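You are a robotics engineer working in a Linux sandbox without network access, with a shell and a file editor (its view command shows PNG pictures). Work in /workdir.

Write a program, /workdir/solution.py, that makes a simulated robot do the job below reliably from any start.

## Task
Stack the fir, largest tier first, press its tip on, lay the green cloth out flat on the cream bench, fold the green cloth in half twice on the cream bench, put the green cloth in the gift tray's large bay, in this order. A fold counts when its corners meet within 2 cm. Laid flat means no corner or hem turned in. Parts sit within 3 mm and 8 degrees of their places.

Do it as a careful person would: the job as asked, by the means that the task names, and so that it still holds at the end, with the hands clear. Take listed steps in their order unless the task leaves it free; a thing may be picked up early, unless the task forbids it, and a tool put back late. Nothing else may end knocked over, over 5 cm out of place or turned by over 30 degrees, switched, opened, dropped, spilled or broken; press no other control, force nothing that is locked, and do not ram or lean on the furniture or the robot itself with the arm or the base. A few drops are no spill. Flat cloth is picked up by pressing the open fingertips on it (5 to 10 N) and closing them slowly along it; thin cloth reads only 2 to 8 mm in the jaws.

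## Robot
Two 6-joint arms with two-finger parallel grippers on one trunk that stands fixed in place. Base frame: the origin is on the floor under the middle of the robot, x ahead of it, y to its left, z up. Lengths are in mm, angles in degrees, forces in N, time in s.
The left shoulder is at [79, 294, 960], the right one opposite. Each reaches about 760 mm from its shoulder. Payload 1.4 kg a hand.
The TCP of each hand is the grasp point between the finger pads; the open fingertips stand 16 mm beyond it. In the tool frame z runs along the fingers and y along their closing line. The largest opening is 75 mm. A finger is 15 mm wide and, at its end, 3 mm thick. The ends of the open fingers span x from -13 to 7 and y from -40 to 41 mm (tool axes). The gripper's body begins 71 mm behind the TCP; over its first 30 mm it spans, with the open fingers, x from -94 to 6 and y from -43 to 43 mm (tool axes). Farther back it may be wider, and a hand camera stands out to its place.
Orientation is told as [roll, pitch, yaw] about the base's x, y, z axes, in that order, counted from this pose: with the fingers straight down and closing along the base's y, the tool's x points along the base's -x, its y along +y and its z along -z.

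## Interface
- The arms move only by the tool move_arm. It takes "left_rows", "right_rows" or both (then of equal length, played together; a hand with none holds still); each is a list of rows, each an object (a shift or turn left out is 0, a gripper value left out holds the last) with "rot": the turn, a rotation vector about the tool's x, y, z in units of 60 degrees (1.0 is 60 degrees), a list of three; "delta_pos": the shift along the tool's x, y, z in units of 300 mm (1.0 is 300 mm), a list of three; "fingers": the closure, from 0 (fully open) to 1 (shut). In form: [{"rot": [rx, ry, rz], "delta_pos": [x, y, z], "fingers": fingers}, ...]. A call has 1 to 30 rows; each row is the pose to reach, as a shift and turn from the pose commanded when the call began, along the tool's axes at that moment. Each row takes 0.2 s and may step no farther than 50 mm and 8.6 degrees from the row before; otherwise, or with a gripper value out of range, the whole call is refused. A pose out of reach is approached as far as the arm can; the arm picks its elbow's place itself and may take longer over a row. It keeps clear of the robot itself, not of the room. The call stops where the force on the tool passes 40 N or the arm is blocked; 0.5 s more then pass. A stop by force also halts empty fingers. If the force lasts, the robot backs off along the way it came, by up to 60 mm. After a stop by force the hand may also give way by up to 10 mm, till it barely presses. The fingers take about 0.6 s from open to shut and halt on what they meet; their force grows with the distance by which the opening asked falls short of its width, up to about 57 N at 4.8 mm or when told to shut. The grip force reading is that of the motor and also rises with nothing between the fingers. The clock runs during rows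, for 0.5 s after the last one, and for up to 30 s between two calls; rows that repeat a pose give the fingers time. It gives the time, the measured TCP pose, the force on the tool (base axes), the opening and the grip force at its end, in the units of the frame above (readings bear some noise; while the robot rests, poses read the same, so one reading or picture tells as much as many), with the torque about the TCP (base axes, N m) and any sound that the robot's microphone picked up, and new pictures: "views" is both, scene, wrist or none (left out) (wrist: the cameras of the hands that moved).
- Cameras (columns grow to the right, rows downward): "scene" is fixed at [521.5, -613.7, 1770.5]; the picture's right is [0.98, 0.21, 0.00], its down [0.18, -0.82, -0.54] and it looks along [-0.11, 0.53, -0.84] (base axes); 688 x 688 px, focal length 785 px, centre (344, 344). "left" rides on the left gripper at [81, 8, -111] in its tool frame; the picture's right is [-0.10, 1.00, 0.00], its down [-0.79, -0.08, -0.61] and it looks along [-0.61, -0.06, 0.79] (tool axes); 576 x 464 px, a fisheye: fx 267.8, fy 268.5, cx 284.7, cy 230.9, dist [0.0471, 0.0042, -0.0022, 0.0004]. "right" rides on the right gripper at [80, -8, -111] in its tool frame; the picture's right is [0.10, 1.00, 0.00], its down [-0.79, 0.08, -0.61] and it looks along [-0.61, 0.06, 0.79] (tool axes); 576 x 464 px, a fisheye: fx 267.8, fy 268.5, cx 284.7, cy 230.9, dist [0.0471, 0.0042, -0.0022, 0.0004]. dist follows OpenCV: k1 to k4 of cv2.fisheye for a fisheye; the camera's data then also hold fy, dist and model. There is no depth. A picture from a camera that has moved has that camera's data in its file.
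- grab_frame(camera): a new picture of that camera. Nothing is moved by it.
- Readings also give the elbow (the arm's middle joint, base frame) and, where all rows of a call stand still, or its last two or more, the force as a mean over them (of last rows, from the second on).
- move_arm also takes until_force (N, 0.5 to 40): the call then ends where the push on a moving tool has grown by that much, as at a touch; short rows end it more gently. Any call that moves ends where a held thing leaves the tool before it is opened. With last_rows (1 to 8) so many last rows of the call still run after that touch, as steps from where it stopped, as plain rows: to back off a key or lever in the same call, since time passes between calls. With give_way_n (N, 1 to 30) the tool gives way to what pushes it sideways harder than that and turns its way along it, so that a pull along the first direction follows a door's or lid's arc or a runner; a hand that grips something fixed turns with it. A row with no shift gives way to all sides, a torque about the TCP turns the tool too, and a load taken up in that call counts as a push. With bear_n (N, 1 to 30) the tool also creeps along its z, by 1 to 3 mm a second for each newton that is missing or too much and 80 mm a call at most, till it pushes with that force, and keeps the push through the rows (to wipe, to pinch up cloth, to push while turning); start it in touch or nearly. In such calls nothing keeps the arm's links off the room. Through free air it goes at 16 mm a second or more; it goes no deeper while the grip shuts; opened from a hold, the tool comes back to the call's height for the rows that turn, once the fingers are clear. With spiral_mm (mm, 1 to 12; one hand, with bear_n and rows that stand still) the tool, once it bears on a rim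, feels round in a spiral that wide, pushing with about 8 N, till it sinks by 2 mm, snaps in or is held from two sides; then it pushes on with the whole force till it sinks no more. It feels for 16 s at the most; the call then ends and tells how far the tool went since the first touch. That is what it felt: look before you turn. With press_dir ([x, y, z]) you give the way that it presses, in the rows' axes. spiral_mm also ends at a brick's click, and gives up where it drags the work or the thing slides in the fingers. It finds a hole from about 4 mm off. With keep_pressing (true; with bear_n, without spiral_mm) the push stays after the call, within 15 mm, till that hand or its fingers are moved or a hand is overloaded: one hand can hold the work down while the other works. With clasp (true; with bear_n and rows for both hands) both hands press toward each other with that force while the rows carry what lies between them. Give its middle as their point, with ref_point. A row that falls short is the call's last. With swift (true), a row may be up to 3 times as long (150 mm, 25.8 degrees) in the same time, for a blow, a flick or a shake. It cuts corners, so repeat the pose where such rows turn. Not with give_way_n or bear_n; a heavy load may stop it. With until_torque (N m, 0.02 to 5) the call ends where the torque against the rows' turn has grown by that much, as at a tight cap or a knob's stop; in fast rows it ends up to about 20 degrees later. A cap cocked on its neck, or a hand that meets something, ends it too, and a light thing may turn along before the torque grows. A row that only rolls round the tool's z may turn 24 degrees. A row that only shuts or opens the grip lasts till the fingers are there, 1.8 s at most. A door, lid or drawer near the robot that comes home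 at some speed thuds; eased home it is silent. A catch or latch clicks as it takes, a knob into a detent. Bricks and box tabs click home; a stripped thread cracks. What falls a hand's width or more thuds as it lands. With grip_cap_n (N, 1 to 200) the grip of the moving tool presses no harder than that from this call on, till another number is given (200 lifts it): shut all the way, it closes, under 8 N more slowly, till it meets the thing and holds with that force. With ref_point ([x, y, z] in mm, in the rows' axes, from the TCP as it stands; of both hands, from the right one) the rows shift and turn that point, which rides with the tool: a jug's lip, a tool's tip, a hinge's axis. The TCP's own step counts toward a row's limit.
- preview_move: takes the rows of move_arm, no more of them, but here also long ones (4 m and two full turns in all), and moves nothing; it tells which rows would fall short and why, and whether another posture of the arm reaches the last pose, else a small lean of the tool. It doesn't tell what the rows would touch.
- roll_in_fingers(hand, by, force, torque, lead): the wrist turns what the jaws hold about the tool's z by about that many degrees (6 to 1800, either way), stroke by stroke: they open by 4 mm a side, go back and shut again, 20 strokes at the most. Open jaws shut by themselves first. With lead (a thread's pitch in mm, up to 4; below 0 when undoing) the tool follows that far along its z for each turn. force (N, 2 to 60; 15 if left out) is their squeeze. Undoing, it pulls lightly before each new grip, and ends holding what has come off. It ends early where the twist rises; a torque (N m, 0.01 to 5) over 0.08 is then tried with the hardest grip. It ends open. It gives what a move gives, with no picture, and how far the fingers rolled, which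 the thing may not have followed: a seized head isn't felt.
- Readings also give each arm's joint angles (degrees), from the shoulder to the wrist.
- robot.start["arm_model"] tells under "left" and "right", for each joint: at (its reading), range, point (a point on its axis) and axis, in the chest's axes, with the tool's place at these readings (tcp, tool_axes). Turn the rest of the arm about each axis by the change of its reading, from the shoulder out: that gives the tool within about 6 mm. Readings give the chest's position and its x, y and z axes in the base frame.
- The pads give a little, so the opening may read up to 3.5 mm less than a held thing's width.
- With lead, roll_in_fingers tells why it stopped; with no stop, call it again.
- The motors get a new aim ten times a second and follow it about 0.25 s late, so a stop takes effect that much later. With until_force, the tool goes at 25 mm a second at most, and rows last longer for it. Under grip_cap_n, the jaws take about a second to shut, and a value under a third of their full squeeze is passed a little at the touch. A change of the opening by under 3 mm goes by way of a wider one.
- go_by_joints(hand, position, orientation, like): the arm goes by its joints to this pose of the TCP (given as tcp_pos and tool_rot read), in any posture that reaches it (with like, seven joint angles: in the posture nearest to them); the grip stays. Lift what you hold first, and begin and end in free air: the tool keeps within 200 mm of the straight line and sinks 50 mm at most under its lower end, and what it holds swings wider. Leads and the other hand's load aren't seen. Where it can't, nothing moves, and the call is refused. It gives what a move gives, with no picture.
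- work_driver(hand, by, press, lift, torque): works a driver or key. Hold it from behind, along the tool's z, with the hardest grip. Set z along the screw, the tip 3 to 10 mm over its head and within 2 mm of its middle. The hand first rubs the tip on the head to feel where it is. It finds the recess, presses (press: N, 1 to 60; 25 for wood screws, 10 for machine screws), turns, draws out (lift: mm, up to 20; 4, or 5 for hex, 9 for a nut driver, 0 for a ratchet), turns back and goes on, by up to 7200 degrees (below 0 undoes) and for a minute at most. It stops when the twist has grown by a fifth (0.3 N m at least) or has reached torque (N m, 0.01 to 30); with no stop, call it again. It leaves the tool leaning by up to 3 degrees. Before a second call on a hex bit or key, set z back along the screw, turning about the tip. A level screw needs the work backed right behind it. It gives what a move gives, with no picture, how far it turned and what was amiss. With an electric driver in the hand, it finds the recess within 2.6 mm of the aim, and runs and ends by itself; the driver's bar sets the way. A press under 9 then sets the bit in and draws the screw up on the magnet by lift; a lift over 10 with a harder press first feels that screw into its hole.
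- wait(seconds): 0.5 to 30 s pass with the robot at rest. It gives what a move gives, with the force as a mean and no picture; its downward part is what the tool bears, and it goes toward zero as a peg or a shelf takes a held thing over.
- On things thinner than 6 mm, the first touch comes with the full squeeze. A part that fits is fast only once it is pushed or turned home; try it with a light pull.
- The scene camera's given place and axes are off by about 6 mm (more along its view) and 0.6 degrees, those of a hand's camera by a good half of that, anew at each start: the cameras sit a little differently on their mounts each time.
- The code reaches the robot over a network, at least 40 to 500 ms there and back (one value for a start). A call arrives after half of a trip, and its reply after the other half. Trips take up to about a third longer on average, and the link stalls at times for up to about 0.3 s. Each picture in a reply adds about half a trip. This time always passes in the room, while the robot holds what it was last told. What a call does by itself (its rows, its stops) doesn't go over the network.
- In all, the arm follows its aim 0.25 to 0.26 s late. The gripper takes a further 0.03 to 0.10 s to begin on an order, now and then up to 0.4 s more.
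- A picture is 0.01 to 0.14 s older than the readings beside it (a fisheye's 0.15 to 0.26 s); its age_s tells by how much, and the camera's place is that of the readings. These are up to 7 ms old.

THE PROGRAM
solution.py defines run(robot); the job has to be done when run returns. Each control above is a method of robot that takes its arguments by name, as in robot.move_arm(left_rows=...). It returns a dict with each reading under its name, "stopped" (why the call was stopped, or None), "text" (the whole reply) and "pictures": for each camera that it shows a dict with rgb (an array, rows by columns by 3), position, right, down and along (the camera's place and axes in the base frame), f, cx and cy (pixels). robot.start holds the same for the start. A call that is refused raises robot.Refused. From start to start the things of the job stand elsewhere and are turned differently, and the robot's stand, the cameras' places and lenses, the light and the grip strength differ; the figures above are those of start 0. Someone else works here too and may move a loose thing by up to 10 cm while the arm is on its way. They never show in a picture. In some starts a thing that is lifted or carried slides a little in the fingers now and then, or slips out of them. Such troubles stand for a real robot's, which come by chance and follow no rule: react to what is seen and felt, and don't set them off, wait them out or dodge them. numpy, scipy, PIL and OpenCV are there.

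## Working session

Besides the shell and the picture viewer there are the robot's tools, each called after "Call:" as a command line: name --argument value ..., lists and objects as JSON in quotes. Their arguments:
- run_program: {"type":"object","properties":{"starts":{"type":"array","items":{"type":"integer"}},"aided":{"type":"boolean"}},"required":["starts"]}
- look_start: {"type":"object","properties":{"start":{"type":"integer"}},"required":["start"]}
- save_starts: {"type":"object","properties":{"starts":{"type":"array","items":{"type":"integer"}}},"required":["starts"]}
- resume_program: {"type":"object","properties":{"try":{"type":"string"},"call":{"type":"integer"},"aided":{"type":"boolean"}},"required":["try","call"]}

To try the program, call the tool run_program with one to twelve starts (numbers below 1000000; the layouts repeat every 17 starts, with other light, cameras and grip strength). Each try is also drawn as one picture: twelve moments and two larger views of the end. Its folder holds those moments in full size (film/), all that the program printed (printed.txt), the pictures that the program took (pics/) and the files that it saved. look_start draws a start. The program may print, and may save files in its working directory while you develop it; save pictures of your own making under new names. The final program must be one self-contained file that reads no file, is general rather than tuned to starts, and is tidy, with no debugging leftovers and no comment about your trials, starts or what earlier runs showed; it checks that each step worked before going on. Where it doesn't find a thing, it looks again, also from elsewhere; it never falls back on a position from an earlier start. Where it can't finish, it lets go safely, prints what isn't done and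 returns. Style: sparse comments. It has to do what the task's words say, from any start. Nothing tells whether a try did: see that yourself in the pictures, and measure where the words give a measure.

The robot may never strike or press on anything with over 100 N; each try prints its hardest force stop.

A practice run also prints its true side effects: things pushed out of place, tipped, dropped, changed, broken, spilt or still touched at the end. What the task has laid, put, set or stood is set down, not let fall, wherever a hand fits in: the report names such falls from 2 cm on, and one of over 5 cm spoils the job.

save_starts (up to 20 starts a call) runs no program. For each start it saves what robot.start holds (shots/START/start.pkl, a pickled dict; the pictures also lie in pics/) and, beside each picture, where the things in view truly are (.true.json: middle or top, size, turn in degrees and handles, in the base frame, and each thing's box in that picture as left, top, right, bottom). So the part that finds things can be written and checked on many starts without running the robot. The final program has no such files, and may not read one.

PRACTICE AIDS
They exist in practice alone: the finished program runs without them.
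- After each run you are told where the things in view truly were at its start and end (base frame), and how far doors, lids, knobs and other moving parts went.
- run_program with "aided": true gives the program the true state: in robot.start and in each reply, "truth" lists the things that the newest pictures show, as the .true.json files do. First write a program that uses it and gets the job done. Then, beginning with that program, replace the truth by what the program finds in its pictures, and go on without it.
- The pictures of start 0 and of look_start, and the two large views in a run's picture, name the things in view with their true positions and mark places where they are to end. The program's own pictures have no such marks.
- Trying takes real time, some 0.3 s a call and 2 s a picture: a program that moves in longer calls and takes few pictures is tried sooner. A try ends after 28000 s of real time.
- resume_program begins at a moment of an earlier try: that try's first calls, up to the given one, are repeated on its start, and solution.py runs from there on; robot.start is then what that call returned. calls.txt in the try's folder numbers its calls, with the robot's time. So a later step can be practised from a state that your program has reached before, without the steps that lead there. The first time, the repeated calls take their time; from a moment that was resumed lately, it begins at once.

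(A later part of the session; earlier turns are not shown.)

```bash
cd /workdir; python3 -c "
import pickle,json
for s in range(17):
    d=pickle.load(open(f'shots/{s}/start.pkl','rb'))
    t=json.load(open(f'shots/{s}/pics/000_scene.true.json'))
    p=d['pictures']['scene']
    print('==',s,d['left_tcp_pos'],d['left_tool_rot'],d['right_tcp_pos'],d['right_tool_rot'],p['position'],p['along'],p['f'], d['chest position'])
    for o in (t if isinstance(t,list) else t['things']): print('   ',{k:v for k,v in o.items() if k!='box'})
"
```

```text
== 0 [342.4, 198.9, 967.8] [0.4, -0.1, -0.1] [271.9, -442.9, 1013.3] [-0.5, 0.0, -0.1] [ 521.5 -613.7 1770.5] [-0.1148  0.5276 -0.8417] 785.1 [0.1, 0.1, 959.9]
    {'name': 'largest fir tier', 'centre': [271.0, 13.0, 748.0], 'size': [58.0, 58.0, 17.0], 'yaw': 148.0, 'tilt': 0, 'foot_top_z': [740.0, 757.0]}
    {'name': 'large fir tier', 'centre': [526.0, -23.0, 748.0], 'size': [51.0, 51.0, 17.0], 'yaw': -95.0, 'tilt': 0, 'foot_top_z': [740.0, 757.0]}
    {'name': 'middle fir tier', 'centre': [359.0, 57.0, 748.0], 'size': [45.0, 45.0, 17.0], 'yaw': -61.0, 'tilt': 0, 'foot_top_z': [740.0, 757.0]}
    {'name': 'small fir tier', 'centre': [607.0, -57.0, 748.0], 'size': [38.0, 38.0, 17.0], 'yaw': -74.0, 'tilt': 0, 'foot_top_z': [740.0, 757.0]}
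    {'name': 'smallest fir tier', 'centre': [395.0, -84.0, 748.0], 'size': [32.0, 32.0, 17.0], 'yaw': -167.0, 'tilt': 0, 'foot_top_z': [740.0, 757.0]}
    {'name': 'fir tip', 'centre': [454.0, -74.0, 755.0], 'size': [26.0, 26.0, 31.0], 'yaw': 111.0, 'tilt': 0, 'foot_top_z': [740.0, 771.0]}
    {'name': 'green cloth', 'centre': [484.0, 314.0, 742.0], 'corners': [[454.0, 157.0, 751.0], [652.0, 175.0, 741.0], [617.0, 372.0, 741.0], [317.0, 445.0, 754.0]], 'top_z': 758.0, 'own_corners': [[339.0, 469.0, 741.0], [555.0, 278.0, 742.0], [652.0, 175.0, 741.0], [537.0, 334.0, 741.0]], 'lies_open': 0.65}
    {'name': 'cream bench', 'top': [507.0, 55.0, 740.0], 'size': [890.0, 570.0], 'yaw': -90.0}
    {'name': "gift tray's large bay", 'top': [482.0, -240.0, 745.0], 'size': [224.0, 224.0], 'yaw': -90.0}
    {'name': 'fir tree foot', 'centre': [317.0, -190.0, 809.0], 'size': [84.0, 84.0, 128.0], 'yaw': -90.0, 'tilt': 0, 'foot_top_z': [745.0, 873.0]}
    {'name': 'gift tray', 'centre': [432.0, -240.0, 755.0], 'size': [236.0, 336.0, 30.0], 'yaw': -90.0, 'tilt': 0, 'foot_top_z': [740.0, 770.0]}
== 1 [268.8, 48.1, 967.7] [-0.2, 0.1, -0.2] [334.3, -210.6, 967.4] [0.3, -0.1, 0.1] [  372.6 -1211.   1659.7] [ 0.0092  0.7822 -0.6229] 945.1 [0.2, 0.0, 960.0]
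    {'name': 'largest fir tier', 'centre': [375.0, -70.0, 748.0], 'size': [58.0, 58.0, 17.0], 'yaw': -91.0, 'tilt': 0, 'foot_top_z': [740.0, 757.0]}
    {'name': 'large fir tier', 'centre': [572.0, -104.0, 748.0], 'size': [51.0, 51.0, 17.0], 'yaw': 12.0, 'tilt': 0, 'foot_top_z': [740.0, 757.0]}
    {'name': 'middle fir tier', 'centre': [238.0, -157.0, 748.0], 'size': [45.0, 45.0, 17.0], 'yaw': -81.0, 'tilt': 0, 'foot_top_z': [740.0, 757.0]}
    {'name': 'small fir tier', 'centre': [218.0, -70.0, 748.0], 'size': [38.0, 38.0, 17.0], 'yaw': -119.0, 'tilt': 0, 'foot_top_z': [740.0, 757.0]}
    {'name': 'smallest fir tier', 'centre': [432.0, -144.0, 748.0], 'size': [32.0, 32.0, 17.0], 'yaw': -145.0, 'tilt': 0, 'foot_top_z': [740.0, 757.0]}
    {'name': 'fir tip', 'centre': [357.0, -156.0, 755.0], 'size': [26.0, 26.0, 31.0], 'yaw': 7.0, 'tilt': 0, 'foot_top_z': [740.0, 771.0]}
    {'name': 'green cloth', 'centre': [472.0, 143.0, 742.0], 'corners': [[487.0, -16.0, 752.0], [672.0, 55.0, 741.0], [585.0, 235.0, 741.0], [281.0, 237.0, 749.0]], 'top_z': 758.0, 'own_corners': [[288.0, 251.0, 741.0], [550.0, 129.0, 742.0], [672.0, 55.0, 741.0], [516.0, 178.0, 741.0]], 'lies_open': 0.65}
    {'name': 'cream bench', 'top': [457.0, -45.0, 740.0], 'size': [890.0, 570.0], 'yaw': -90.0}
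    {'name': "gift tray's large bay", 'top': [432.0, -340.0, 745.0], 'size': [224.0, 224.0], 'yaw': -90.0}
    {'name': 'fir tree foot', 'centre': [267.0, -290.0, 809.0], 'size': [84.0, 84.0, 128.0], 'yaw': -90.0, 'tilt': 0, 'foot_top_z': [745.0, 873.0]}
    {'name': 'gift tray', 'centre': [382.0, -340.0, 755.0], 'size': [236.0, 336.0, 30.0], 'yaw': -90.0, 'tilt': 0, 'foot_top_z': [740.0, 770.0]}
== 2 [311.8, 120.0, 967.8] [-0.3, 0.0, -0.2] [335.5, -209.3, 967.6] [0.4, -0.3, 0.0] [  624.9 -1571.3  1806.6] [-0.0795  0.8274 -0.556 ] 945.1 [0.1, 0.1, 960.1]
    {'name': 'largest fir tier', 'centre': [478.0, -87.0, 748.0], 'size': [58.0, 58.0, 17.0], 'yaw': 127.0, 'tilt': 0, 'foot_top_z': [740.0, 757.0]}
    {'name': 'large fir tier', 'centre': [691.0, -71.0, 748.0], 'size': [51.0, 51.0, 17.0], 'yaw': -129.0, 'tilt': 0, 'foot_top_z': [740.0, 757.0]}
    {'name': 'middle fir tier', 'centre': [393.0, -137.0, 748.0], 'size': [45.0, 45.0, 17.0], 'yaw': 168.0, 'tilt': 0, 'foot_top_z': [740.0, 757.0]}
    {'name': 'small fir tier', 'centre': [556.0, -177.0, 748.0], 'size': [38.0, 38.0, 17.0], 'yaw': -100.0, 'tilt': 0, 'foot_top_z': [740.0, 757.0]}
    {'name': 'smallest fir tier', 'centre': [566.0, -78.0, 748.0], 'size': [32.0, 32.0, 17.0], 'yaw': 65.0, 'tilt': 0, 'foot_top_z': [740.0, 757.0]}
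    {'name': 'fir tip', 'centre': [331.0, -121.0, 755.0], 'size': [26.0, 26.0, 31.0], 'yaw': -26.0, 'tilt': 0, 'foot_top_z': [740.0, 771.0]}
    {'name': 'green cloth', 'centre': [519.0, 178.0, 742.0], 'corners': [[531.0, 18.0, 751.0], [717.0, 88.0, 741.0], [632.0, 269.0, 741.0], [324.0, 261.0, 754.0]], 'top_z': 758.0, 'own_corners': [[338.0, 290.0, 741.0], [597.0, 162.0, 742.0], [717.0, 88.0, 741.0], [563.0, 213.0, 741.0]], 'lies_open': 0.65}
    {'name': 'cream bench', 'top': [557.0, -45.0, 740.0], 'size': [890.0, 570.0], 'yaw': -90.0}
    {'name': "gift tray's large bay", 'top': [532.0, -340.0, 745.0], 'size': [224.0, 224.0], 'yaw': -90.0}
    {'name': 'fir tree foot', 'centre': [367.0, -290.0, 809.0], 'size': [84.0, 84.0, 128.0], 'yaw': -90.0, 'tilt': 0, 'foot_top_z': [745.0, 873.0]}
    {'name': 'gift tray', 'centre': [482.0, -340.0, 755.0], 'size': [236.0, 336.0, 30.0], 'yaw': -90.0, 'tilt': 0, 'foot_top_z': [740.0, 770.0]}
== 3 [322.1, 88.7, 968.1] [-0.2, 0.0, -0.2] [221.9, -499.7, 1005.5] [-0.5, 0.1, -0.2] [  464.9 -1012.9  1949.3] [-0.0104  0.5902 -0.8072] 945.1 [-0.1, 0.0, 959.9]
    {'name': 'largest fir tier', 'centre': [432.0, -137.0, 748.0], 'size': [58.0, 58.0, 17.0], 'yaw': -89.0, 'tilt': 0, 'foot_top_z': [740.0, 757.0]}
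    {'name': 'large fir tier', 'centre': [564.0, -148.0, 748.0], 'size': [51.0, 51.0, 17.0], 'yaw': -126.0, 'tilt': 0, 'foot_top_z': [740.0, 757.0]}
    {'name': 'middle fir tier', 'centre': [327.0, -132.0, 748.0], 'size': [45.0, 45.0, 17.0], 'yaw': 52.0, 'tilt': 0, 'foot_top_z': [740.0, 757.0]}
    {'name': 'small fir tier', 'centre': [583.0, -225.0, 748.0], 'size': [38.0, 38.0, 17.0], 'yaw': -55.0, 'tilt': 0, 'foot_top_z': [740.0, 757.0]}
    {'name': 'smallest fir tier', 'centre': [685.0, -131.0, 748.0], 'size': [32.0, 32.0, 17.0], 'yaw': 111.0, 'tilt': 0, 'foot_top_z': [740.0, 757.0]}
    {'name': 'fir tip', 'centre': [463.0, -201.0, 755.0], 'size': [26.0, 26.0, 31.0], 'yaw': -3.0, 'tilt': 0, 'foot_top_z': [740.0, 771.0]}
    {'name': 'green cloth', 'centre': [538.0, 130.0, 742.0], 'corners': [[593.0, -21.0, 751.0], [753.0, 97.0, 741.0], [623.0, 248.0, 742.0], [327.0, 157.0, 754.0]], 'top_z': 758.0, 'own_corners': [[334.0, 189.0, 741.0], [617.0, 135.0, 742.0], [753.0, 97.0, 741.0], [573.0, 173.0, 741.0]], 'lies_open': 0.65}
    {'name': 'cream bench', 'top': [557.0, -95.0, 740.0], 'size': [890.0, 570.0], 'yaw': -90.0}
    {'name': "gift tray's large bay", 'top': [532.0, -390.0, 745.0], 'size': [224.0, 224.0], 'yaw': -90.0}
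    {'name': 'fir tree foot', 'centre': [367.0, -340.0, 809.0], 'size': [84.0, 84.0, 128.0], 'yaw': -90.0, 'tilt': 0, 'foot_top_z': [745.0, 873.0]}
    {'name': 'gift tray', 'centre': [482.0, -390.0, 755.0], 'size': [236.0, 336.0, 30.0], 'yaw': -90.0, 'tilt': 0, 'foot_top_z': [740.0, 770.0]}
== 4 [270.2, 38.0, 967.7] [0.4, 0.1, -0.2] [284.2, -174.8, 1013.4] [0.1, 0.1, 0.1] [ 541.3  654.4 1662.6] [-0.1323 -0.567  -0.813 ] 640.6 [-0.0, 0.0, 960.1]
    {'name': 'largest fir tier', 'centre': [334.0, -164.0, 748.0], 'size': [58.0, 58.0, 17.0], 'yaw': -70.0, 'tilt': 0, 'foot_top_z': [740.0, 757.0]}
    {'name': 'large fir tier', 'centre': [597.0, -58.0, 748.0], 'size': [51.0, 51.0, 17.0], 'yaw': 154.0, 'tilt': 0, 'foot_top_z': [740.0, 757.0]}
    {'name': 'middle fir tier', 'centre': [245.0, -145.0, 748.0], 'size': [45.0, 45.0, 17.0], 'yaw': 63.0, 'tilt': 0, 'foot_top_z': [740.0, 757.0]}
    {'name': 'small fir tier', 'centre': [486.0, -80.0, 748.0], 'size': [38.0, 38.0, 17.0], 'yaw': 93.0, 'tilt': 0, 'foot_top_z': [740.0, 757.0]}
    {'name': 'smallest fir tier', 'centre': [414.0, -61.0, 748.0], 'size': [32.0, 32.0, 17.0], 'yaw': -105.0, 'tilt': 0, 'foot_top_z': [740.0, 757.0]}
    {'name': 'fir tip', 'centre': [256.0, -76.0, 755.0], 'size': [26.0, 26.0, 31.0], 'yaw': 159.0, 'tilt': 0, 'foot_top_z': [740.0, 771.0]}
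    {'name': 'green cloth', 'centre': [432.0, 202.0, 742.0], 'corners': [[413.0, 43.0, 751.0], [609.0, 76.0, 741.0], [561.0, 270.0, 741.0], [257.0, 322.0, 754.0]], 'top_z': 758.0, 'own_corners': [[277.0, 347.0, 741.0], [506.0, 171.0, 742.0], [609.0, 76.0, 741.0], [483.0, 227.0, 741.0]], 'lies_open': 0.65}
    {'name': 'cream bench', 'top': [457.0, -45.0, 740.0], 'size': [890.0, 570.0], 'yaw': -90.0}
    {'name': "gift tray's large bay", 'top': [432.0, -340.0, 745.0], 'size': [224.0, 224.0], 'yaw': -90.0}
    {'name': 'fir tree foot', 'centre': [267.0, -290.0, 809.0], 'size': [84.0, 84.0, 128.0], 'yaw': -90.0, 'tilt': 0, 'foot_top_z': [745.0, 873.0]}
    {'name': 'gift tray', 'centre': [382.0, -340.0, 755.0], 'size': [236.0, 336.0, 30.0], 'yaw': -90.0, 'tilt': 0, 'foot_top_z': [740.0, 770.0]}
== 5 [273.1, 25.7, 967.6] [0.0, -0.3, -0.2] [311.0, -245.1, 1009.7] [-0.4, -0.2, 0.1] [ 495.   741.3 1519.6] [-0.0796 -0.7198 -0.6896] 694.7 [0.0, -0.1, 959.9]
    {'name': 'largest fir tier', 'centre': [279.0, -166.0, 748.0], 'size': [58.0, 58.0, 17.0], 'yaw': -103.0, 'tilt': 0, 'foot_top_z': [740.0, 757.0]}
    {'name': 'large fir tier', 'centre': [584.0, -195.0, 748.0], 'size': [51.0, 51.0, 17.0], 'yaw': -146.0, 'tilt': 0, 'foot_top_z': [740.0, 757.0]}
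    {'name': 'middle fir tier', 'centre': [373.0, -122.0, 748.0], 'size': [45.0, 45.0, 17.0], 'yaw': 84.0, 'tilt': 0, 'foot_top_z': [740.0, 757.0]}
    {'name': 'small fir tier', 'centre': [365.0, -205.0, 748.0], 'size': [38.0, 38.0, 17.0], 'yaw': 163.0, 'tilt': 0, 'foot_top_z': [740.0, 757.0]}
    {'name': 'smallest fir tier', 'centre': [511.0, -167.0, 748.0], 'size': [32.0, 32.0, 17.0], 'yaw': 164.0, 'tilt': 0, 'foot_top_z': [740.0, 757.0]}
    {'name': 'fir tip', 'centre': [296.0, -99.0, 755.0], 'size': [26.0, 26.0, 31.0], 'yaw': 82.0, 'tilt': 0, 'foot_top_z': [740.0, 771.0]}
    {'name': 'green cloth', 'centre': [413.0, 158.0, 742.0], 'corners': [[368.0, 4.0, 750.0], [568.0, 4.0, 741.0], [551.0, 204.0, 741.0], [260.0, 304.0, 754.0]], 'top_z': 758.0, 'own_corners': [[284.0, 326.0, 741.0], [481.0, 115.0, 742.0], [568.0, 4.0, 741.0], [464.0, 179.0, 741.0]], 'lies_open': 0.64}
    {'name': 'cream bench', 'top': [457.0, -95.0, 740.0], 'size': [890.0, 570.0], 'yaw': -90.0}
    {'name': "gift tray's large bay", 'top': [432.0, -390.0, 745.0], 'size': [224.0, 224.0], 'yaw': -90.0}
    {'name': 'fir tree foot', 'centre': [267.0, -340.0, 809.0], 'size': [84.0, 84.0, 128.0], 'yaw': -90.0, 'tilt': 0, 'foot_top_z': [745.0, 873.0]}
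    {'name': 'gift tray', 'centre': [382.0, -390.0, 755.0], 'size': [236.0, 336.0, 30.0], 'yaw': -90.0, 'tilt': 0, 'foot_top_z': [740.0, 770.0]}
== 6 [272.4, 26.8, 967.8] [0.0, -0.3, -0.3] [317.8, -233.5, 968.0] [0.2, 0.1, 0.1] [ 213.9 -777.4 1666.1] [ 0.148   0.5254 -0.8379] 763.5 [0.1, -0.1, 960.1]
    {'name': 'largest fir tier', 'centre': [322.0, -98.0, 748.0], 'size': [58.0, 58.0, 17.0], 'yaw': 154.0, 'tilt': 0, 'foot_top_z': [740.0, 757.0]}
    {'name': 'large fir tier', 'centre': [421.0, -122.0, 748.0], 'size': [51.0, 51.0, 17.0], 'yaw': -50.0, 'tilt': 0, 'foot_top_z': [740.0, 757.0]}
    {'name': 'middle fir tier', 'centre': [262.0, -177.0, 748.0], 'size': [45.0, 45.0, 17.0], 'yaw': -172.0, 'tilt': 0, 'foot_top_z': [740.0, 757.0]}
    {'name': 'small fir tier', 'centre': [394.0, -227.0, 748.0], 'size': [38.0, 38.0, 17.0], 'yaw': 60.0, 'tilt': 0, 'foot_top_z': [740.0, 757.0]}
    {'name': 'smallest fir tier', 'centre': [479.0, -220.0, 748.0], 'size': [32.0, 32.0, 17.0], 'yaw': 55.0, 'tilt': 0, 'foot_top_z': [740.0, 757.0]}
    {'name': 'fir tip', 'centre': [537.0, -111.0, 755.0], 'size': [26.0, 26.0, 31.0], 'yaw': -38.0, 'tilt': 0, 'foot_top_z': [740.0, 771.0]}
    {'name': 'green cloth', 'centre': [386.0, 126.0, 742.0], 'corners': [[412.0, -33.0, 751.0], [591.0, 53.0, 741.0], [491.0, 226.0, 741.0], [185.0, 191.0, 754.0]], 'top_z': 758.0, 'own_corners': [[197.0, 222.0, 741.0], [466.0, 116.0, 742.0], [591.0, 53.0, 741.0], [427.0, 164.0, 741.0]], 'lies_open': 0.65}
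    {'name': 'cream bench', 'top': [457.0, -95.0, 740.0], 'size': [890.0, 570.0], 'yaw': -90.0}
    {'name': "gift tray's large bay", 'top': [432.0, -390.0, 745.0], 'size': [224.0, 224.0], 'yaw': -90.0}
    {'name': 'fir tree foot', 'centre': [267.0, -340.0, 809.0], 'size': [84.0, 84.0, 128.0], 'yaw': -90.0, 'tilt': 0, 'foot_top_z': [745.0, 873.0]}
    {'name': 'gift tray', 'centre': [382.0, -390.0, 755.0], 'size': [236.0, 336.0, 30.0], 'yaw': -90.0, 'tilt': 0, 'foot_top_z': [740.0, 770.0]}
== 7 [303.9, 140.2, 967.9] [0.2, -0.2, -0.2] [321.8, -93.4, 967.6] [0.3, -0.4, 0.0] [ 552.3  870.9 1549.3] [-0.0371 -0.7056 -0.7076] 702.9 [0.0, -0.0, 960.1]
    {'name': 'largest fir tier', 'centre': [641.0, -30.0, 748.0], 'size': [58.0, 58.0, 17.0], 'yaw': -56.0, 'tilt': 0, 'foot_top_z': [740.0, 757.0]}
    {'name': 'large fir tier', 'centre': [544.0, 17.0, 748.0], 'size': [51.0, 51.0, 17.0], 'yaw': 99.0, 'tilt': 0, 'foot_top_z': [740.0, 757.0]}
    {'name': 'middle fir tier', 'centre': [354.0, -75.0, 748.0], 'size': [45.0, 45.0, 17.0], 'yaw': 154.0, 'tilt': 0, 'foot_top_z': [740.0, 757.0]}
    {'name': 'small fir tier', 'centre': [446.0, 55.0, 748.0], 'size': [38.0, 38.0, 17.0], 'yaw': 50.0, 'tilt': 0, 'foot_top_z': [740.0, 757.0]}
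    {'name': 'smallest fir tier', 'centre': [513.0, -57.0, 748.0], 'size': [32.0, 32.0, 17.0], 'yaw': 66.0, 'tilt': 0, 'foot_top_z': [740.0, 757.0]}
    {'name': 'fir tip', 'centre': [325.0, 54.0, 755.0], 'size': [26.0, 26.0, 31.0], 'yaw': -18.0, 'tilt': 0, 'foot_top_z': [740.0, 771.0]}
    {'name': 'green cloth', 'centre': [519.0, 316.0, 742.0], 'corners': [[512.0, 156.0, 751.0], [705.0, 203.0, 741.0], [642.0, 393.0, 741.0], [335.0, 421.0, 754.0]], 'top_z': 758.0, 'own_corners': [[353.0, 448.0, 741.0], [595.0, 290.0, 742.0], [705.0, 203.0, 741.0], [567.0, 345.0, 741.0]], 'lies_open': 0.65}
    {'name': 'cream bench', 'top': [557.0, 55.0, 740.0], 'size': [890.0, 570.0], 'yaw': -90.0}
    {'name': "gift tray's large bay", 'top': [532.0, -240.0, 745.0], 'size': [224.0, 224.0], 'yaw': -90.0}
    {'name': 'fir tree foot', 'centre': [367.0, -190.0, 809.0], 'size': [84.0, 84.0, 128.0], 'yaw': -90.0, 'tilt': 0, 'foot_top_z': [745.0, 873.0]}
    {'name': 'gift tray', 'centre': [482.0, -240.0, 755.0], 'size': [236.0, 336.0, 30.0], 'yaw': -90.0, 'tilt': 0, 'foot_top_z': [740.0, 770.0]}
== 8 [261.8, 77.5, 1013.6] [-0.4, 0.0, -0.1] [306.3, -133.5, 967.7] [0.3, -0.1, 0.1] [  58.1  837.9 1484.3] [ 0.3369 -0.7269 -0.5984] 577.3 [-0.1, -0.1, 960.0]
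    {'name': 'largest fir tier', 'centre': [301.0, -116.0, 748.0], 'size': [58.0, 58.0, 17.0], 'yaw': -109.0, 'tilt': 0, 'foot_top_z': [740.0, 757.0]}
< truncated lines 99-107 >
... 'tilt': 0, 'foot_top_z': [745.0, 873.0]}
    {'name': 'gift tray', 'centre': [382.0, -290.0, 755.0], 'size': [236.0, 336.0, 30.0], 'yaw': -90.0, 'tilt': 0, 'foot_top_z': [740.0, 770.0]}
== 9 [257.7, 92.9, 1022.3] [0.0, -0.1, -0.2] [288.8, -166.6, 1003.1] [0.1, 0.2, 0.2] [ 291.2 -887.2 1470.5] [ 0.0588  0.751  -0.6577] 860.8 [-0.1, 0.0, 960.0]
    {'name': 'largest fir tier', 'centre': [274.0, -114.0, 748.0], 'size': [58.0, 58.0, 17.0], 'yaw': -19.0, 'tilt': 0, 'foot_top_z': [740.0, 757.0]}
    {'name': 'large fir tier', 'centre': [567.0, -85.0, 748.0], 'size': [51.0, 51.0, 17.0], 'yaw': 95.0, 'tilt': 0, 'foot_top_z': [740.0, 757.0]}
    {'name': 'middle fir tier', 'centre': [229.0, 69.0, 748.0], 'size': [45.0, 45.0, 17.0], 'yaw': -93.0, 'tilt': 0, 'foot_top_z': [740.0, 757.0]}
    {'name': 'small fir tier', 'centre': [452.0, -54.0, 748.0], 'size': [38.0, 38.0, 17.0], 'yaw': 97.0, 'tilt': 0, 'foot_top_z': [740.0, 757.0]}
    {'name': 'smallest fir tier', 'centre': [372.0, -100.0, 748.0], 'size': [32.0, 32.0, 17.0], 'yaw': 77.0, 'tilt': 0, 'foot_top_z': [740.0, 757.0]}
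    {'name': 'fir tip', 'centre': [452.0, 3.0, 755.0], 'size': [26.0, 26.0, 31.0], 'yaw': 105.0, 'tilt': 0, 'foot_top_z': [740.0, 771.0]}
    {'name': 'green cloth', 'centre': [462.0, 218.0, 742.0], 'corners': [[455.0, 57.0, 751.0], [648.0, 104.0, 741.0], [585.0, 294.0, 741.0], [279.0, 324.0, 754.0]], 'top_z': 758.0, 'own_corners': [[297.0, 351.0, 741.0], [538.0, 192.0, 742.0], [648.0, 104.0, 741.0], [511.0, 246.0, 741.0]], 'lies_open': 0.65}
    {'name': 'cream bench', 'top': [507.0, 5.0, 740.0], 'size': [890.0, 570.0], 'yaw': -90.0}
    {'name': "gift tray's large bay", 'top': [482.0, -290.0, 745.0], 'size': [224.0, 224.0], 'yaw': -90.0}
    {'name': 'fir tree foot', 'centre': [317.0, -240.0, 809.0], 'size': [84.0, 84.0, 128.0], 'yaw': -90.0, 'tilt': 0, 'foot_top_z': [745.0, 873.0]}
    {'name': 'gift tray', 'centre': [432.0, -290.0, 755.0], 'size': [236.0, 336.0, 30.0], 'yaw': -90.0, 'tilt': 0, 'foot_top_z': [740.0, 770.0]}
== 10 [302.8, 139.2, 1020.6] [-0.2, 0.1, -0.3] [318.4, -103.0, 968.0] [-0.1, -0.3, 0.2] [ 572.   682.7 1718.8] [-0.1694 -0.4795 -0.861 ] 623.3 [-0.0, 0.2, 960.0]
    {'name': 'largest fir tier', 'centre': [305.0, -36.0, 748.0], 'size': [58.0, 58.0, 17.0], 'yaw': -11.0, 'tilt': 0, 'foot_top_z': [740.0, 757.0]}
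    {'name': 'large fir tier', 'centre': [604.0, 63.0, 748.0], 'size': [51.0, 51.0, 17.0], 'yaw': 107.0, 'tilt': 0, 'foot_top_z': [740.0, 757.0]}
    {'name': 'middle fir tier', 'centre': [206.0, 28.0, 748.0], 'size': [45.0, 45.0, 17.0], 'yaw': -92.0, 'tilt': 0, 'foot_top_z': [740.0, 757.0]}
    {'name': 'small fir tier', 'centre': [394.0, 55.0, 748.0], 'size': [38.0, 38.0, 17.0], 'yaw': -117.0, 'tilt': 0, 'foot_top_z': [740.0, 757.0]}
    {'name': 'smallest fir tier', 'centre': [381.0, -61.0, 748.0], 'size': [32.0, 32.0, 17.0], 'yaw': 118.0, 'tilt': 0, 'foot_top_z': [740.0, 757.0]}
    {'name': 'fir tip', 'centre': [279.0, 42.0, 755.0], 'size': [26.0, 26.0, 31.0], 'yaw': 130.0, 'tilt': 0, 'foot_top_z': [740.0, 771.0]}
    {'name': 'green cloth', 'centre': [427.0, 270.0, 742.0], 'corners': [[467.0, 115.0, 751.0], [638.0, 217.0, 741.0], [549.0, 372.0, 741.0], [224.0, 332.0, 748.0]], 'top_z': 758.0, 'own_corners': [[229.0, 348.0, 741.0], [507.0, 268.0, 742.0], [638.0, 217.0, 741.0], [465.0, 310.0, 741.0]], 'lies_open': 0.65}
    {'name': 'cream bench', 'top': [457.0, 55.0, 740.0], 'size': [890.0, 570.0], 'yaw': -90.0}
    {'name': "gift tray's large bay", 'top': [432.0, -240.0, 745.0], 'size': [224.0, 224.0], 'yaw': -90.0}
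    {'name': 'fir tree foot', 'centre': [267.0, -190.0, 809.0], 'size': [84.0, 84.0, 128.0], 'yaw': -90.0, 'tilt': 0, 'foot_top_z': [745.0, 873.0]}
    {'name': 'gift tray', 'centre': [382.0, -240.0, 755.0], 'size': [236.0, 336.0, 30.0], 'yaw': -90.0, 'tilt': 0, 'foot_top_z': [740.0, 770.0]}
== 11 [320.6, 97.7, 967.5] [-0.2, -0.3, -0.2] [303.6, -138.6, 967.9] [0.3, -0.1, 0.1] [ 458.2 -754.1 1652.9] [-0.0204  0.5873 -0.8091] 929.9 [-0.1, 0.1, 959.9]
    {'name': 'largest fir tier', 'centre': [266.0, -36.0, 748.0], 'size': [58.0, 58.0, 17.0], 'yaw': 132.0, 'tilt': 0, 'foot_top_z': [740.0, 757.0]}
    {'name': 'large fir tier', 'centre': [360.0, -103.0, 748.0], 'size': [51.0, 51.0, 17.0], 'yaw': -87.0, 'tilt': 0, 'foot_top_z': [740.0, 757.0]}
    {'name': 'middle fir tier', 'centre': [615.0, -72.0, 748.0], 'size': [45.0, 45.0, 17.0], 'yaw': 130.0, 'tilt': 0, 'foot_top_z': [740.0, 757.0]}
    {'name': 'small fir tier', 'centre': [507.0, -109.0, 748.0], 'size': [38.0, 38.0, 17.0], 'yaw': -55.0, 'tilt': 0, 'foot_top_z': [740.0, 757.0]}
    {'name': 'smallest fir tier', 'centre': [513.0, -31.0, 748.0], 'size': [32.0, 32.0, 17.0], 'yaw': 56.0, 'tilt': 0, 'foot_top_z': [740.0, 757.0]}
    {'name': 'fir tip', 'centre': [370.0, -17.0, 755.0], 'size': [26.0, 26.0, 31.0], 'yaw': 168.0, 'tilt': 0, 'foot_top_z': [740.0, 771.0]}
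    {'name': 'green cloth', 'centre': [514.0, 241.0, 742.0], 'corners': [[534.0, 82.0, 751.0], [717.0, 161.0, 741.0], [623.0, 338.0, 741.0], [315.0, 314.0, 754.0]], 'top_z': 758.0, 'own_corners': [[328.0, 344.0, 741.0], [593.0, 229.0, 742.0], [717.0, 161.0, 741.0], [556.0, 278.0, 741.0]], 'lies_open': 0.65}
    {'name': 'cream bench', 'top': [507.0, 5.0, 740.0], 'size': [890.0, 570.0], 'yaw': -90.0}
    {'name': "gift tray's large bay", 'top': [482.0, -290.0, 745.0], 'size': [224.0, 224.0], 'yaw': -90.0}
    {'name': 'fir tree foot', 'centre': [317.0, -240.0, 809.0], 'size': [84.0, 84.0, 128.0], 'yaw': -90.0, 'tilt': 0, 'foot_top_z': [745.0, 873.0]}
    {'name': 'gift tray', 'centre': [432.0, -290.0, 755.0], 'size': [236.0, 336.0, 30.0], 'yaw': -90.0, 'tilt': 0, 'foot_top_z': [740.0, 770.0]}
== 12 [308.7, 127.1, 967.9] [-0.3, 0.0, -0.2] [300.9, -145.3, 967.7] [0.3, -0.1, 0.0] [ 675.   655.3 1686.7] [-0.2181 -0.4937 -0.8418] 614.5 [-0.0, -0.0, 960.0]
    {'name': 'largest fir tier', 'centre': [412.0, -43.0, 748.0], 'size': [58.0, 58.0, 17.0], 'yaw': 80.0, 'tilt': 0, 'foot_top_z': [740.0, 757.0]}
    {'name': 'large fir tier', 'centre': [508.0, -81.0, 748.0], 'size': [51.0, 51.0, 17.0], 'yaw': 107.0, 'tilt': 0, 'foot_top_z': [740.0, 757.0]}
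    {'name': 'middle fir tier', 'centre': [310.0, -87.0, 748.0], 'size': [45.0, 45.0, 17.0], 'yaw': -36.0, 'tilt': 0, 'foot_top_z': [740.0, 757.0]}
    {'name': 'small fir tier', 'centre': [646.0, -115.0, 748.0], 'size': [38.0, 38.0, 17.0], 'yaw': -69.0, 'tilt': 0, 'foot_top_z': [740.0, 757.0]}
    {'name': 'smallest fir tier', 'centre': [495.0, 1.0, 748.0], 'size': [32.0, 32.0, 17.0], 'yaw': 158.0, 'tilt': 0, 'foot_top_z': [740.0, 757.0]}
    {'name': 'fir tip', 'centre': [341.0, -5.0, 755.0], 'size': [26.0, 26.0, 31.0], 'yaw': 101.0, 'tilt': 0, 'foot_top_z': [740.0, 771.0]}
    {'name': 'green cloth', 'centre': [459.0, 219.0, 742.0], 'corners': [[468.0, 59.0, 752.0], [656.0, 125.0, 741.0], [575.0, 307.0, 741.0], [266.0, 306.0, 754.0]], 'top_z': 758.0, 'own_corners': [[281.0, 335.0, 741.0], [537.0, 201.0, 742.0], [656.0, 125.0, 741.0], [504.0, 253.0, 741.0]], 'lies_open': 0.65}
    {'name': 'cream bench', 'top': [507.0, 5.0, 740.0], 'size': [890.0, 570.0], 'yaw': -90.0}
    {'name': "gift tray's large bay", 'top': [482.0, -290.0, 745.0], 'size': [224.0, 224.0], 'yaw': -90.0}
    {'name': 'fir tree foot', 'centre': [317.0, -240.0, 809.0], 'size': [84.0, 84.0, 128.0], 'yaw': -90.0, 'tilt': 0, 'foot_top_z': [745.0, 873.0]}
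    {'name': 'gift tray', 'centre': [432.0, -290.0, 755.0], 'size': [236.0, 336.0, 30.0], 'yaw': -90.0, 'tilt': 0, 'foot_top_z': [740.0, 770.0]}
== 13 [262.0, 78.6, 996.1] [0.2, -0.1, -0.2] [296.9, -152.4, 1015.2] [0.3, 0.0, 0.1] [ 506.8  692.4 1680.7] [-0.1199 -0.552  -0.8252] 640.6 [-0.0, 0.0, 960.2]
    {'name': 'largest fir tier', 'centre': [333.0, -121.0, 748.0], 'size': [58.0, 58.0, 17.0], 'yaw': -88.0, 'tilt': 0, 'foot_top_z': [740.0, 757.0]}
    {'name': 'large fir tier', 'centre': [541.0, -78.0, 748.0], 'size': [51.0, 51.0, 17.0], 'yaw': 85.0, 'tilt': 0, 'foot_top_z': [740.0, 757.0]}
    {'name': 'middle fir tier', 'centre': [263.0, -8.0, 748.0], 'size': [45.0, 45.0, 17.0], 'yaw': -1.0, 'tilt': 0, 'foot_top_z': [740.0, 757.0]}
    {'name': 'small fir tier', 'centre': [352.0, -41.0, 748.0], 'size': [38.0, 38.0, 17.0], 'yaw': 48.0, 'tilt': 0, 'foot_top_z': [740.0, 757.0]}
    {'name': 'smallest fir tier', 'centre': [480.0, 8.0, 748.0], 'size': [32.0, 32.0, 17.0], 'yaw': 116.0, 'tilt': 0, 'foot_top_z': [740.0, 757.0]}
    {'name': 'fir tip', 'centre': [393.0, -120.0, 755.0], 'size': [26.0, 26.0, 31.0], 'yaw': 9.0, 'tilt': 0, 'foot_top_z': [740.0, 771.0]}
    {'name': 'green cloth', 'centre': [378.0, 235.0, 742.0], 'corners': [[373.0, 75.0, 751.0], [566.0, 125.0, 741.0], [500.0, 314.0, 741.0], [193.0, 337.0, 754.0]], 'top_z': 758.0, 'own_corners': [[210.0, 365.0, 741.0], [454.0, 210.0, 742.0], [566.0, 125.0, 741.0], [426.0, 264.0, 741.0]], 'lies_open': 0.65}
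    {'name': 'cream bench', 'top': [457.0, 5.0, 740.0], 'size': [890.0, 570.0], 'yaw': -90.0}
    {'name': "gift tray's large bay", 'top': [432.0, -290.0, 745.0], 'size': [224.0, 224.0], 'yaw': -90.0}
    {'name': 'fir tree foot', 'centre': [267.0, -240.0, 809.0], 'size': [84.0, 84.0, 128.0], 'yaw': -90.0, 'tilt': 0, 'foot_top_z': [745.0, 873.0]}
    {'name': 'gift tray', 'centre': [382.0, -290.0, 755.0], 'size': [236.0, 336.0, 30.0], 'yaw': -90.0, 'tilt': 0, 'foot_top_z': [740.0, 770.0]}
== 14 [256.8, 91.5, 1023.8] [-0.3, 0.1, -0.2] [307.3, -130.5, 967.8] [0.3, 0.0, 0.1] [ 335.  -895.3 1414.1] [ 0.0368  0.7829 -0.621 ] 855.3 [-0.2, -0.2, 960.3]
    {'name': 'largest fir tier', 'centre': [437.0, -62.0, 748.0], 'size': [58.0, 58.0, 17.0], 'yaw': 166.0, 'tilt': 0, 'foot_top_z': [740.0, 757.0]}
    {'name': 'large fir tier', 'centre': [665.0, -67.0, 748.0], 'size': [51.0, 51.0, 17.0], 'yaw': 126.0, 'tilt': 0, 'foot_top_z': [740.0, 757.0]}
    {'name': 'middle fir tier', 'centre': [244.0, -120.0, 748.0], 'size': [45.0, 45.0, 17.0], 'yaw': 87.0, 'tilt': 0, 'foot_top_z': [740.0, 757.0]}
    {'name': 'small fir tier', 'centre': [312.0, -40.0, 748.0], 'size': [38.0, 38.0, 17.0], 'yaw': 161.0, 'tilt': 0, 'foot_top_z': [740.0, 757.0]}
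    {'name': 'smallest fir tier', 'centre': [513.0, -63.0, 748.0], 'size': [32.0, 32.0, 17.0], 'yaw': 153.0, 'tilt': 0, 'foot_top_z': [740.0, 757.0]}
    {'name': 'fir tip', 'centre': [573.0, -62.0, 755.0], 'size': [26.0, 26.0, 31.0], 'yaw': -71.0, 'tilt': 0, 'foot_top_z': [740.0, 771.0]}
    {'name': 'green cloth', 'centre': [457.0, 208.0, 742.0], 'corners': [[419.0, 52.0, 751.0], [617.0, 61.0, 741.0], [593.0, 260.0, 741.0], [297.0, 347.0, 754.0]], 'top_z': 758.0, 'own_corners': [[320.0, 371.0, 741.0], [526.0, 168.0, 742.0], [617.0, 61.0, 741.0], [509.0, 228.0, 741.0]], 'lies_open': 0.64}
    {'name': 'cream bench', 'top': [507.0, 5.0, 740.0], 'size': [890.0, 570.0], 'yaw': -90.0}
    {'name': "gift tray's large bay", 'top': [482.0, -290.0, 745.0], 'size': [224.0, 224.0], 'yaw': -90.0}
    {'name': 'fir tree foot', 'centre': [317.0, -240.0, 809.0], 'size': [84.0, 84.0, 128.0], 'yaw': -90.0, 'tilt': 0, 'foot_top_z': [745.0, 873.0]}
    {'name': 'gift tray', 'centre': [432.0, -290.0, 755.0], 'size': [236.0, 336.0, 30.0], 'yaw': -90.0, 'tilt': 0, 'foot_top_z': [740.0, 770.0]}
== 15 [300.9, 145.7, 994.5] [0.0, -0.1, -0.3] [317.1, -106.2, 967.9] [0.1, -0.2, 0.1] [ 661.9 -830.5 1424.7] [-0.1866  0.7873 -0.5876] 811.6 [-0.0, 0.1, 959.9]
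    {'name': 'largest fir tier', 'centre': [401.0, -59.0, 748.0], 'size': [58.0, 58.0, 17.0], 'yaw': -110.0, 'tilt': 0, 'foot_top_z': [740.0, 757.0]}
    {'name': 'large fir tier', 'centre': [649.0, 43.0, 748.0], 'size': [51.0, 51.0, 17.0], 'yaw': -144.0, 'tilt': 0, 'foot_top_z': [740.0, 757.0]}
    {'name': 'middle fir tier', 'centre': [311.0, -34.0, 748.0], 'size': [45.0, 45.0, 17.0], 'yaw': 90.0, 'tilt': 0, 'foot_top_z': [740.0, 757.0]}
    {'name': 'small fir tier', 'centre': [550.0, 18.0, 748.0], 'size': [38.0, 38.0, 17.0], 'yaw': -8.0, 'tilt': 0, 'foot_top_z': [740.0, 757.0]}
    {'name': 'smallest fir tier', 'centre': [448.0, 33.0, 748.0], 'size': [32.0, 32.0, 17.0], 'yaw': 122.0, 'tilt': 0, 'foot_top_z': [740.0, 757.0]}
    {'name': 'fir tip', 'centre': [616.0, -72.0, 755.0], 'size': [26.0, 26.0, 31.0], 'yaw': -136.0, 'tilt': 0, 'foot_top_z': [740.0, 771.0]}
    {'name': 'green cloth', 'centre': [543.0, 252.0, 742.0], 'corners': [[573.0, 95.0, 752.0], [750.0, 185.0, 741.0], [646.0, 355.0, 741.0], [340.0, 313.0, 754.0]], 'top_z': 758.0, 'own_corners': [[352.0, 344.0, 741.0], [623.0, 245.0, 742.0], [750.0, 185.0, 741.0], [583.0, 292.0, 741.0]], 'lies_open': 0.65}
    {'name': 'cream bench', 'top': [557.0, 55.0, 740.0], 'size': [890.0, 570.0], 'yaw': -90.0}
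    {'name': "gift tray's large bay", 'top': [532.0, -240.0, 745.0], 'size': [224.0, 224.0], 'yaw': -90.0}
    {'name': 'fir tree foot', 'centre': [367.0, -190.0, 809.0], 'size': [84.0, 84.0, 128.0], 'yaw': -90.0, 'tilt': 0, 'foot_top_z': [745.0, 873.0]}
    {'name': 'gift tray', 'centre': [482.0, -240.0, 755.0], 'size': [236.0, 336.0, 30.0], 'yaw': -90.0, 'tilt': 0, 'foot_top_z': [740.0, 770.0]}
== 16 [268.7, 49.6, 967.9] [-0.2, 0.0, -0.2] [324.5, -223.7, 967.8] [0.2, 0.1, 0.1] [ 613.   672.9 1626.8] [-0.2127 -0.5198 -0.8274] 705.6 [0.1, 0.1, 960.2]
    {'name': 'largest fir tier', 'centre': [330.0, -145.0, 748.0], 'size': [58.0, 58.0, 17.0], 'yaw': 59.0, 'tilt': 0, 'foot_top_z': [740.0, 757.0]}
    {'name': 'large fir tier', 'centre': [505.0, -100.0, 748.0], 'size': [51.0, 51.0, 17.0], 'yaw': -123.0, 'tilt': 0, 'foot_top_z': [740.0, 757.0]}
    {'name': 'middle fir tier', 'centre': [244.0, -79.0, 748.0], 'size': [45.0, 45.0, 17.0], 'yaw': -62.0, 'tilt': 0, 'foot_top_z': [740.0, 757.0]}
    {'name': 'small fir tier', 'centre': [335.0, -59.0, 748.0], 'size': [38.0, 38.0, 17.0], 'yaw': 7.0, 'tilt': 0, 'foot_top_z': [740.0, 757.0]}
    {'name': 'smallest fir tier', 'centre': [427.0, -69.0, 748.0], 'size': [32.0, 32.0, 17.0], 'yaw': -146.0, 'tilt': 0, 'foot_top_z': [740.0, 757.0]}
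    {'name': 'fir tip', 'centre': [202.0, -183.0, 755.0], 'size': [26.0, 26.0, 31.0], 'yaw': -64.0, 'tilt': 0, 'foot_top_z': [740.0, 771.0]}
    {'name': 'green cloth', 'centre': [446.0, 168.0, 742.0], 'corners': [[451.0, 8.0, 751.0], [640.0, 70.0, 741.0], [562.0, 254.0, 741.0], [254.0, 258.0, 754.0]], 'top_z': 758.0, 'own_corners': [[269.0, 287.0, 741.0], [523.0, 149.0, 742.0], [640.0, 70.0, 741.0], [491.0, 201.0, 741.0]], 'lies_open': 0.64}
    {'name': 'cream bench', 'top': [457.0, -45.0, 740.0], 'size': [890.0, 570.0], 'yaw': -90.0}
    {'name': "gift tray's large bay", 'top': [432.0, -340.0, 745.0], 'size': [224.0, 224.0], 'yaw': -90.0}
    {'name': 'fir tree foot', 'centre': [267.0, -290.0, 809.0], 'size': [84.0, 84.0, 128.0], 'yaw': -90.0, 'tilt': 0, 'foot_top_z': [745.0, 873.0]}
    {'name': 'gift tray', 'centre': [382.0, -340.0, 755.0], 'size': [236.0, 336.0, 30.0], 'yaw': -90.0, 'tilt': 0, 'foot_top_z': [740.0, 770.0]}
```

```bash
cd /workdir; mkdir -p dev; python3 -c "
import pickle,json,cv2,numpy as np
ims=[pickle.load(open(f'shots/{s}/start.pkl','rb'))['pictures']['scene']['rgb'] for s in range(17)]
for k,grp in enumerate([range(0,6),range(6,12),range(12,17)]):
    l=[]
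    for s in grp:
        im=ims[s][...,::-1].copy(); cv2.putText(im,str(s),(10,30),0,1,(0,255,255),2); l.append(im)
    while len(l)<6: l.append(np.zeros_like(l[0]))
    cv2.imwrite(f'dev/m{k}.jpg',np.vstack([np.hstack(l[:3]),np.hstack(l[3:])]))
"
```

```text
(no output)
```

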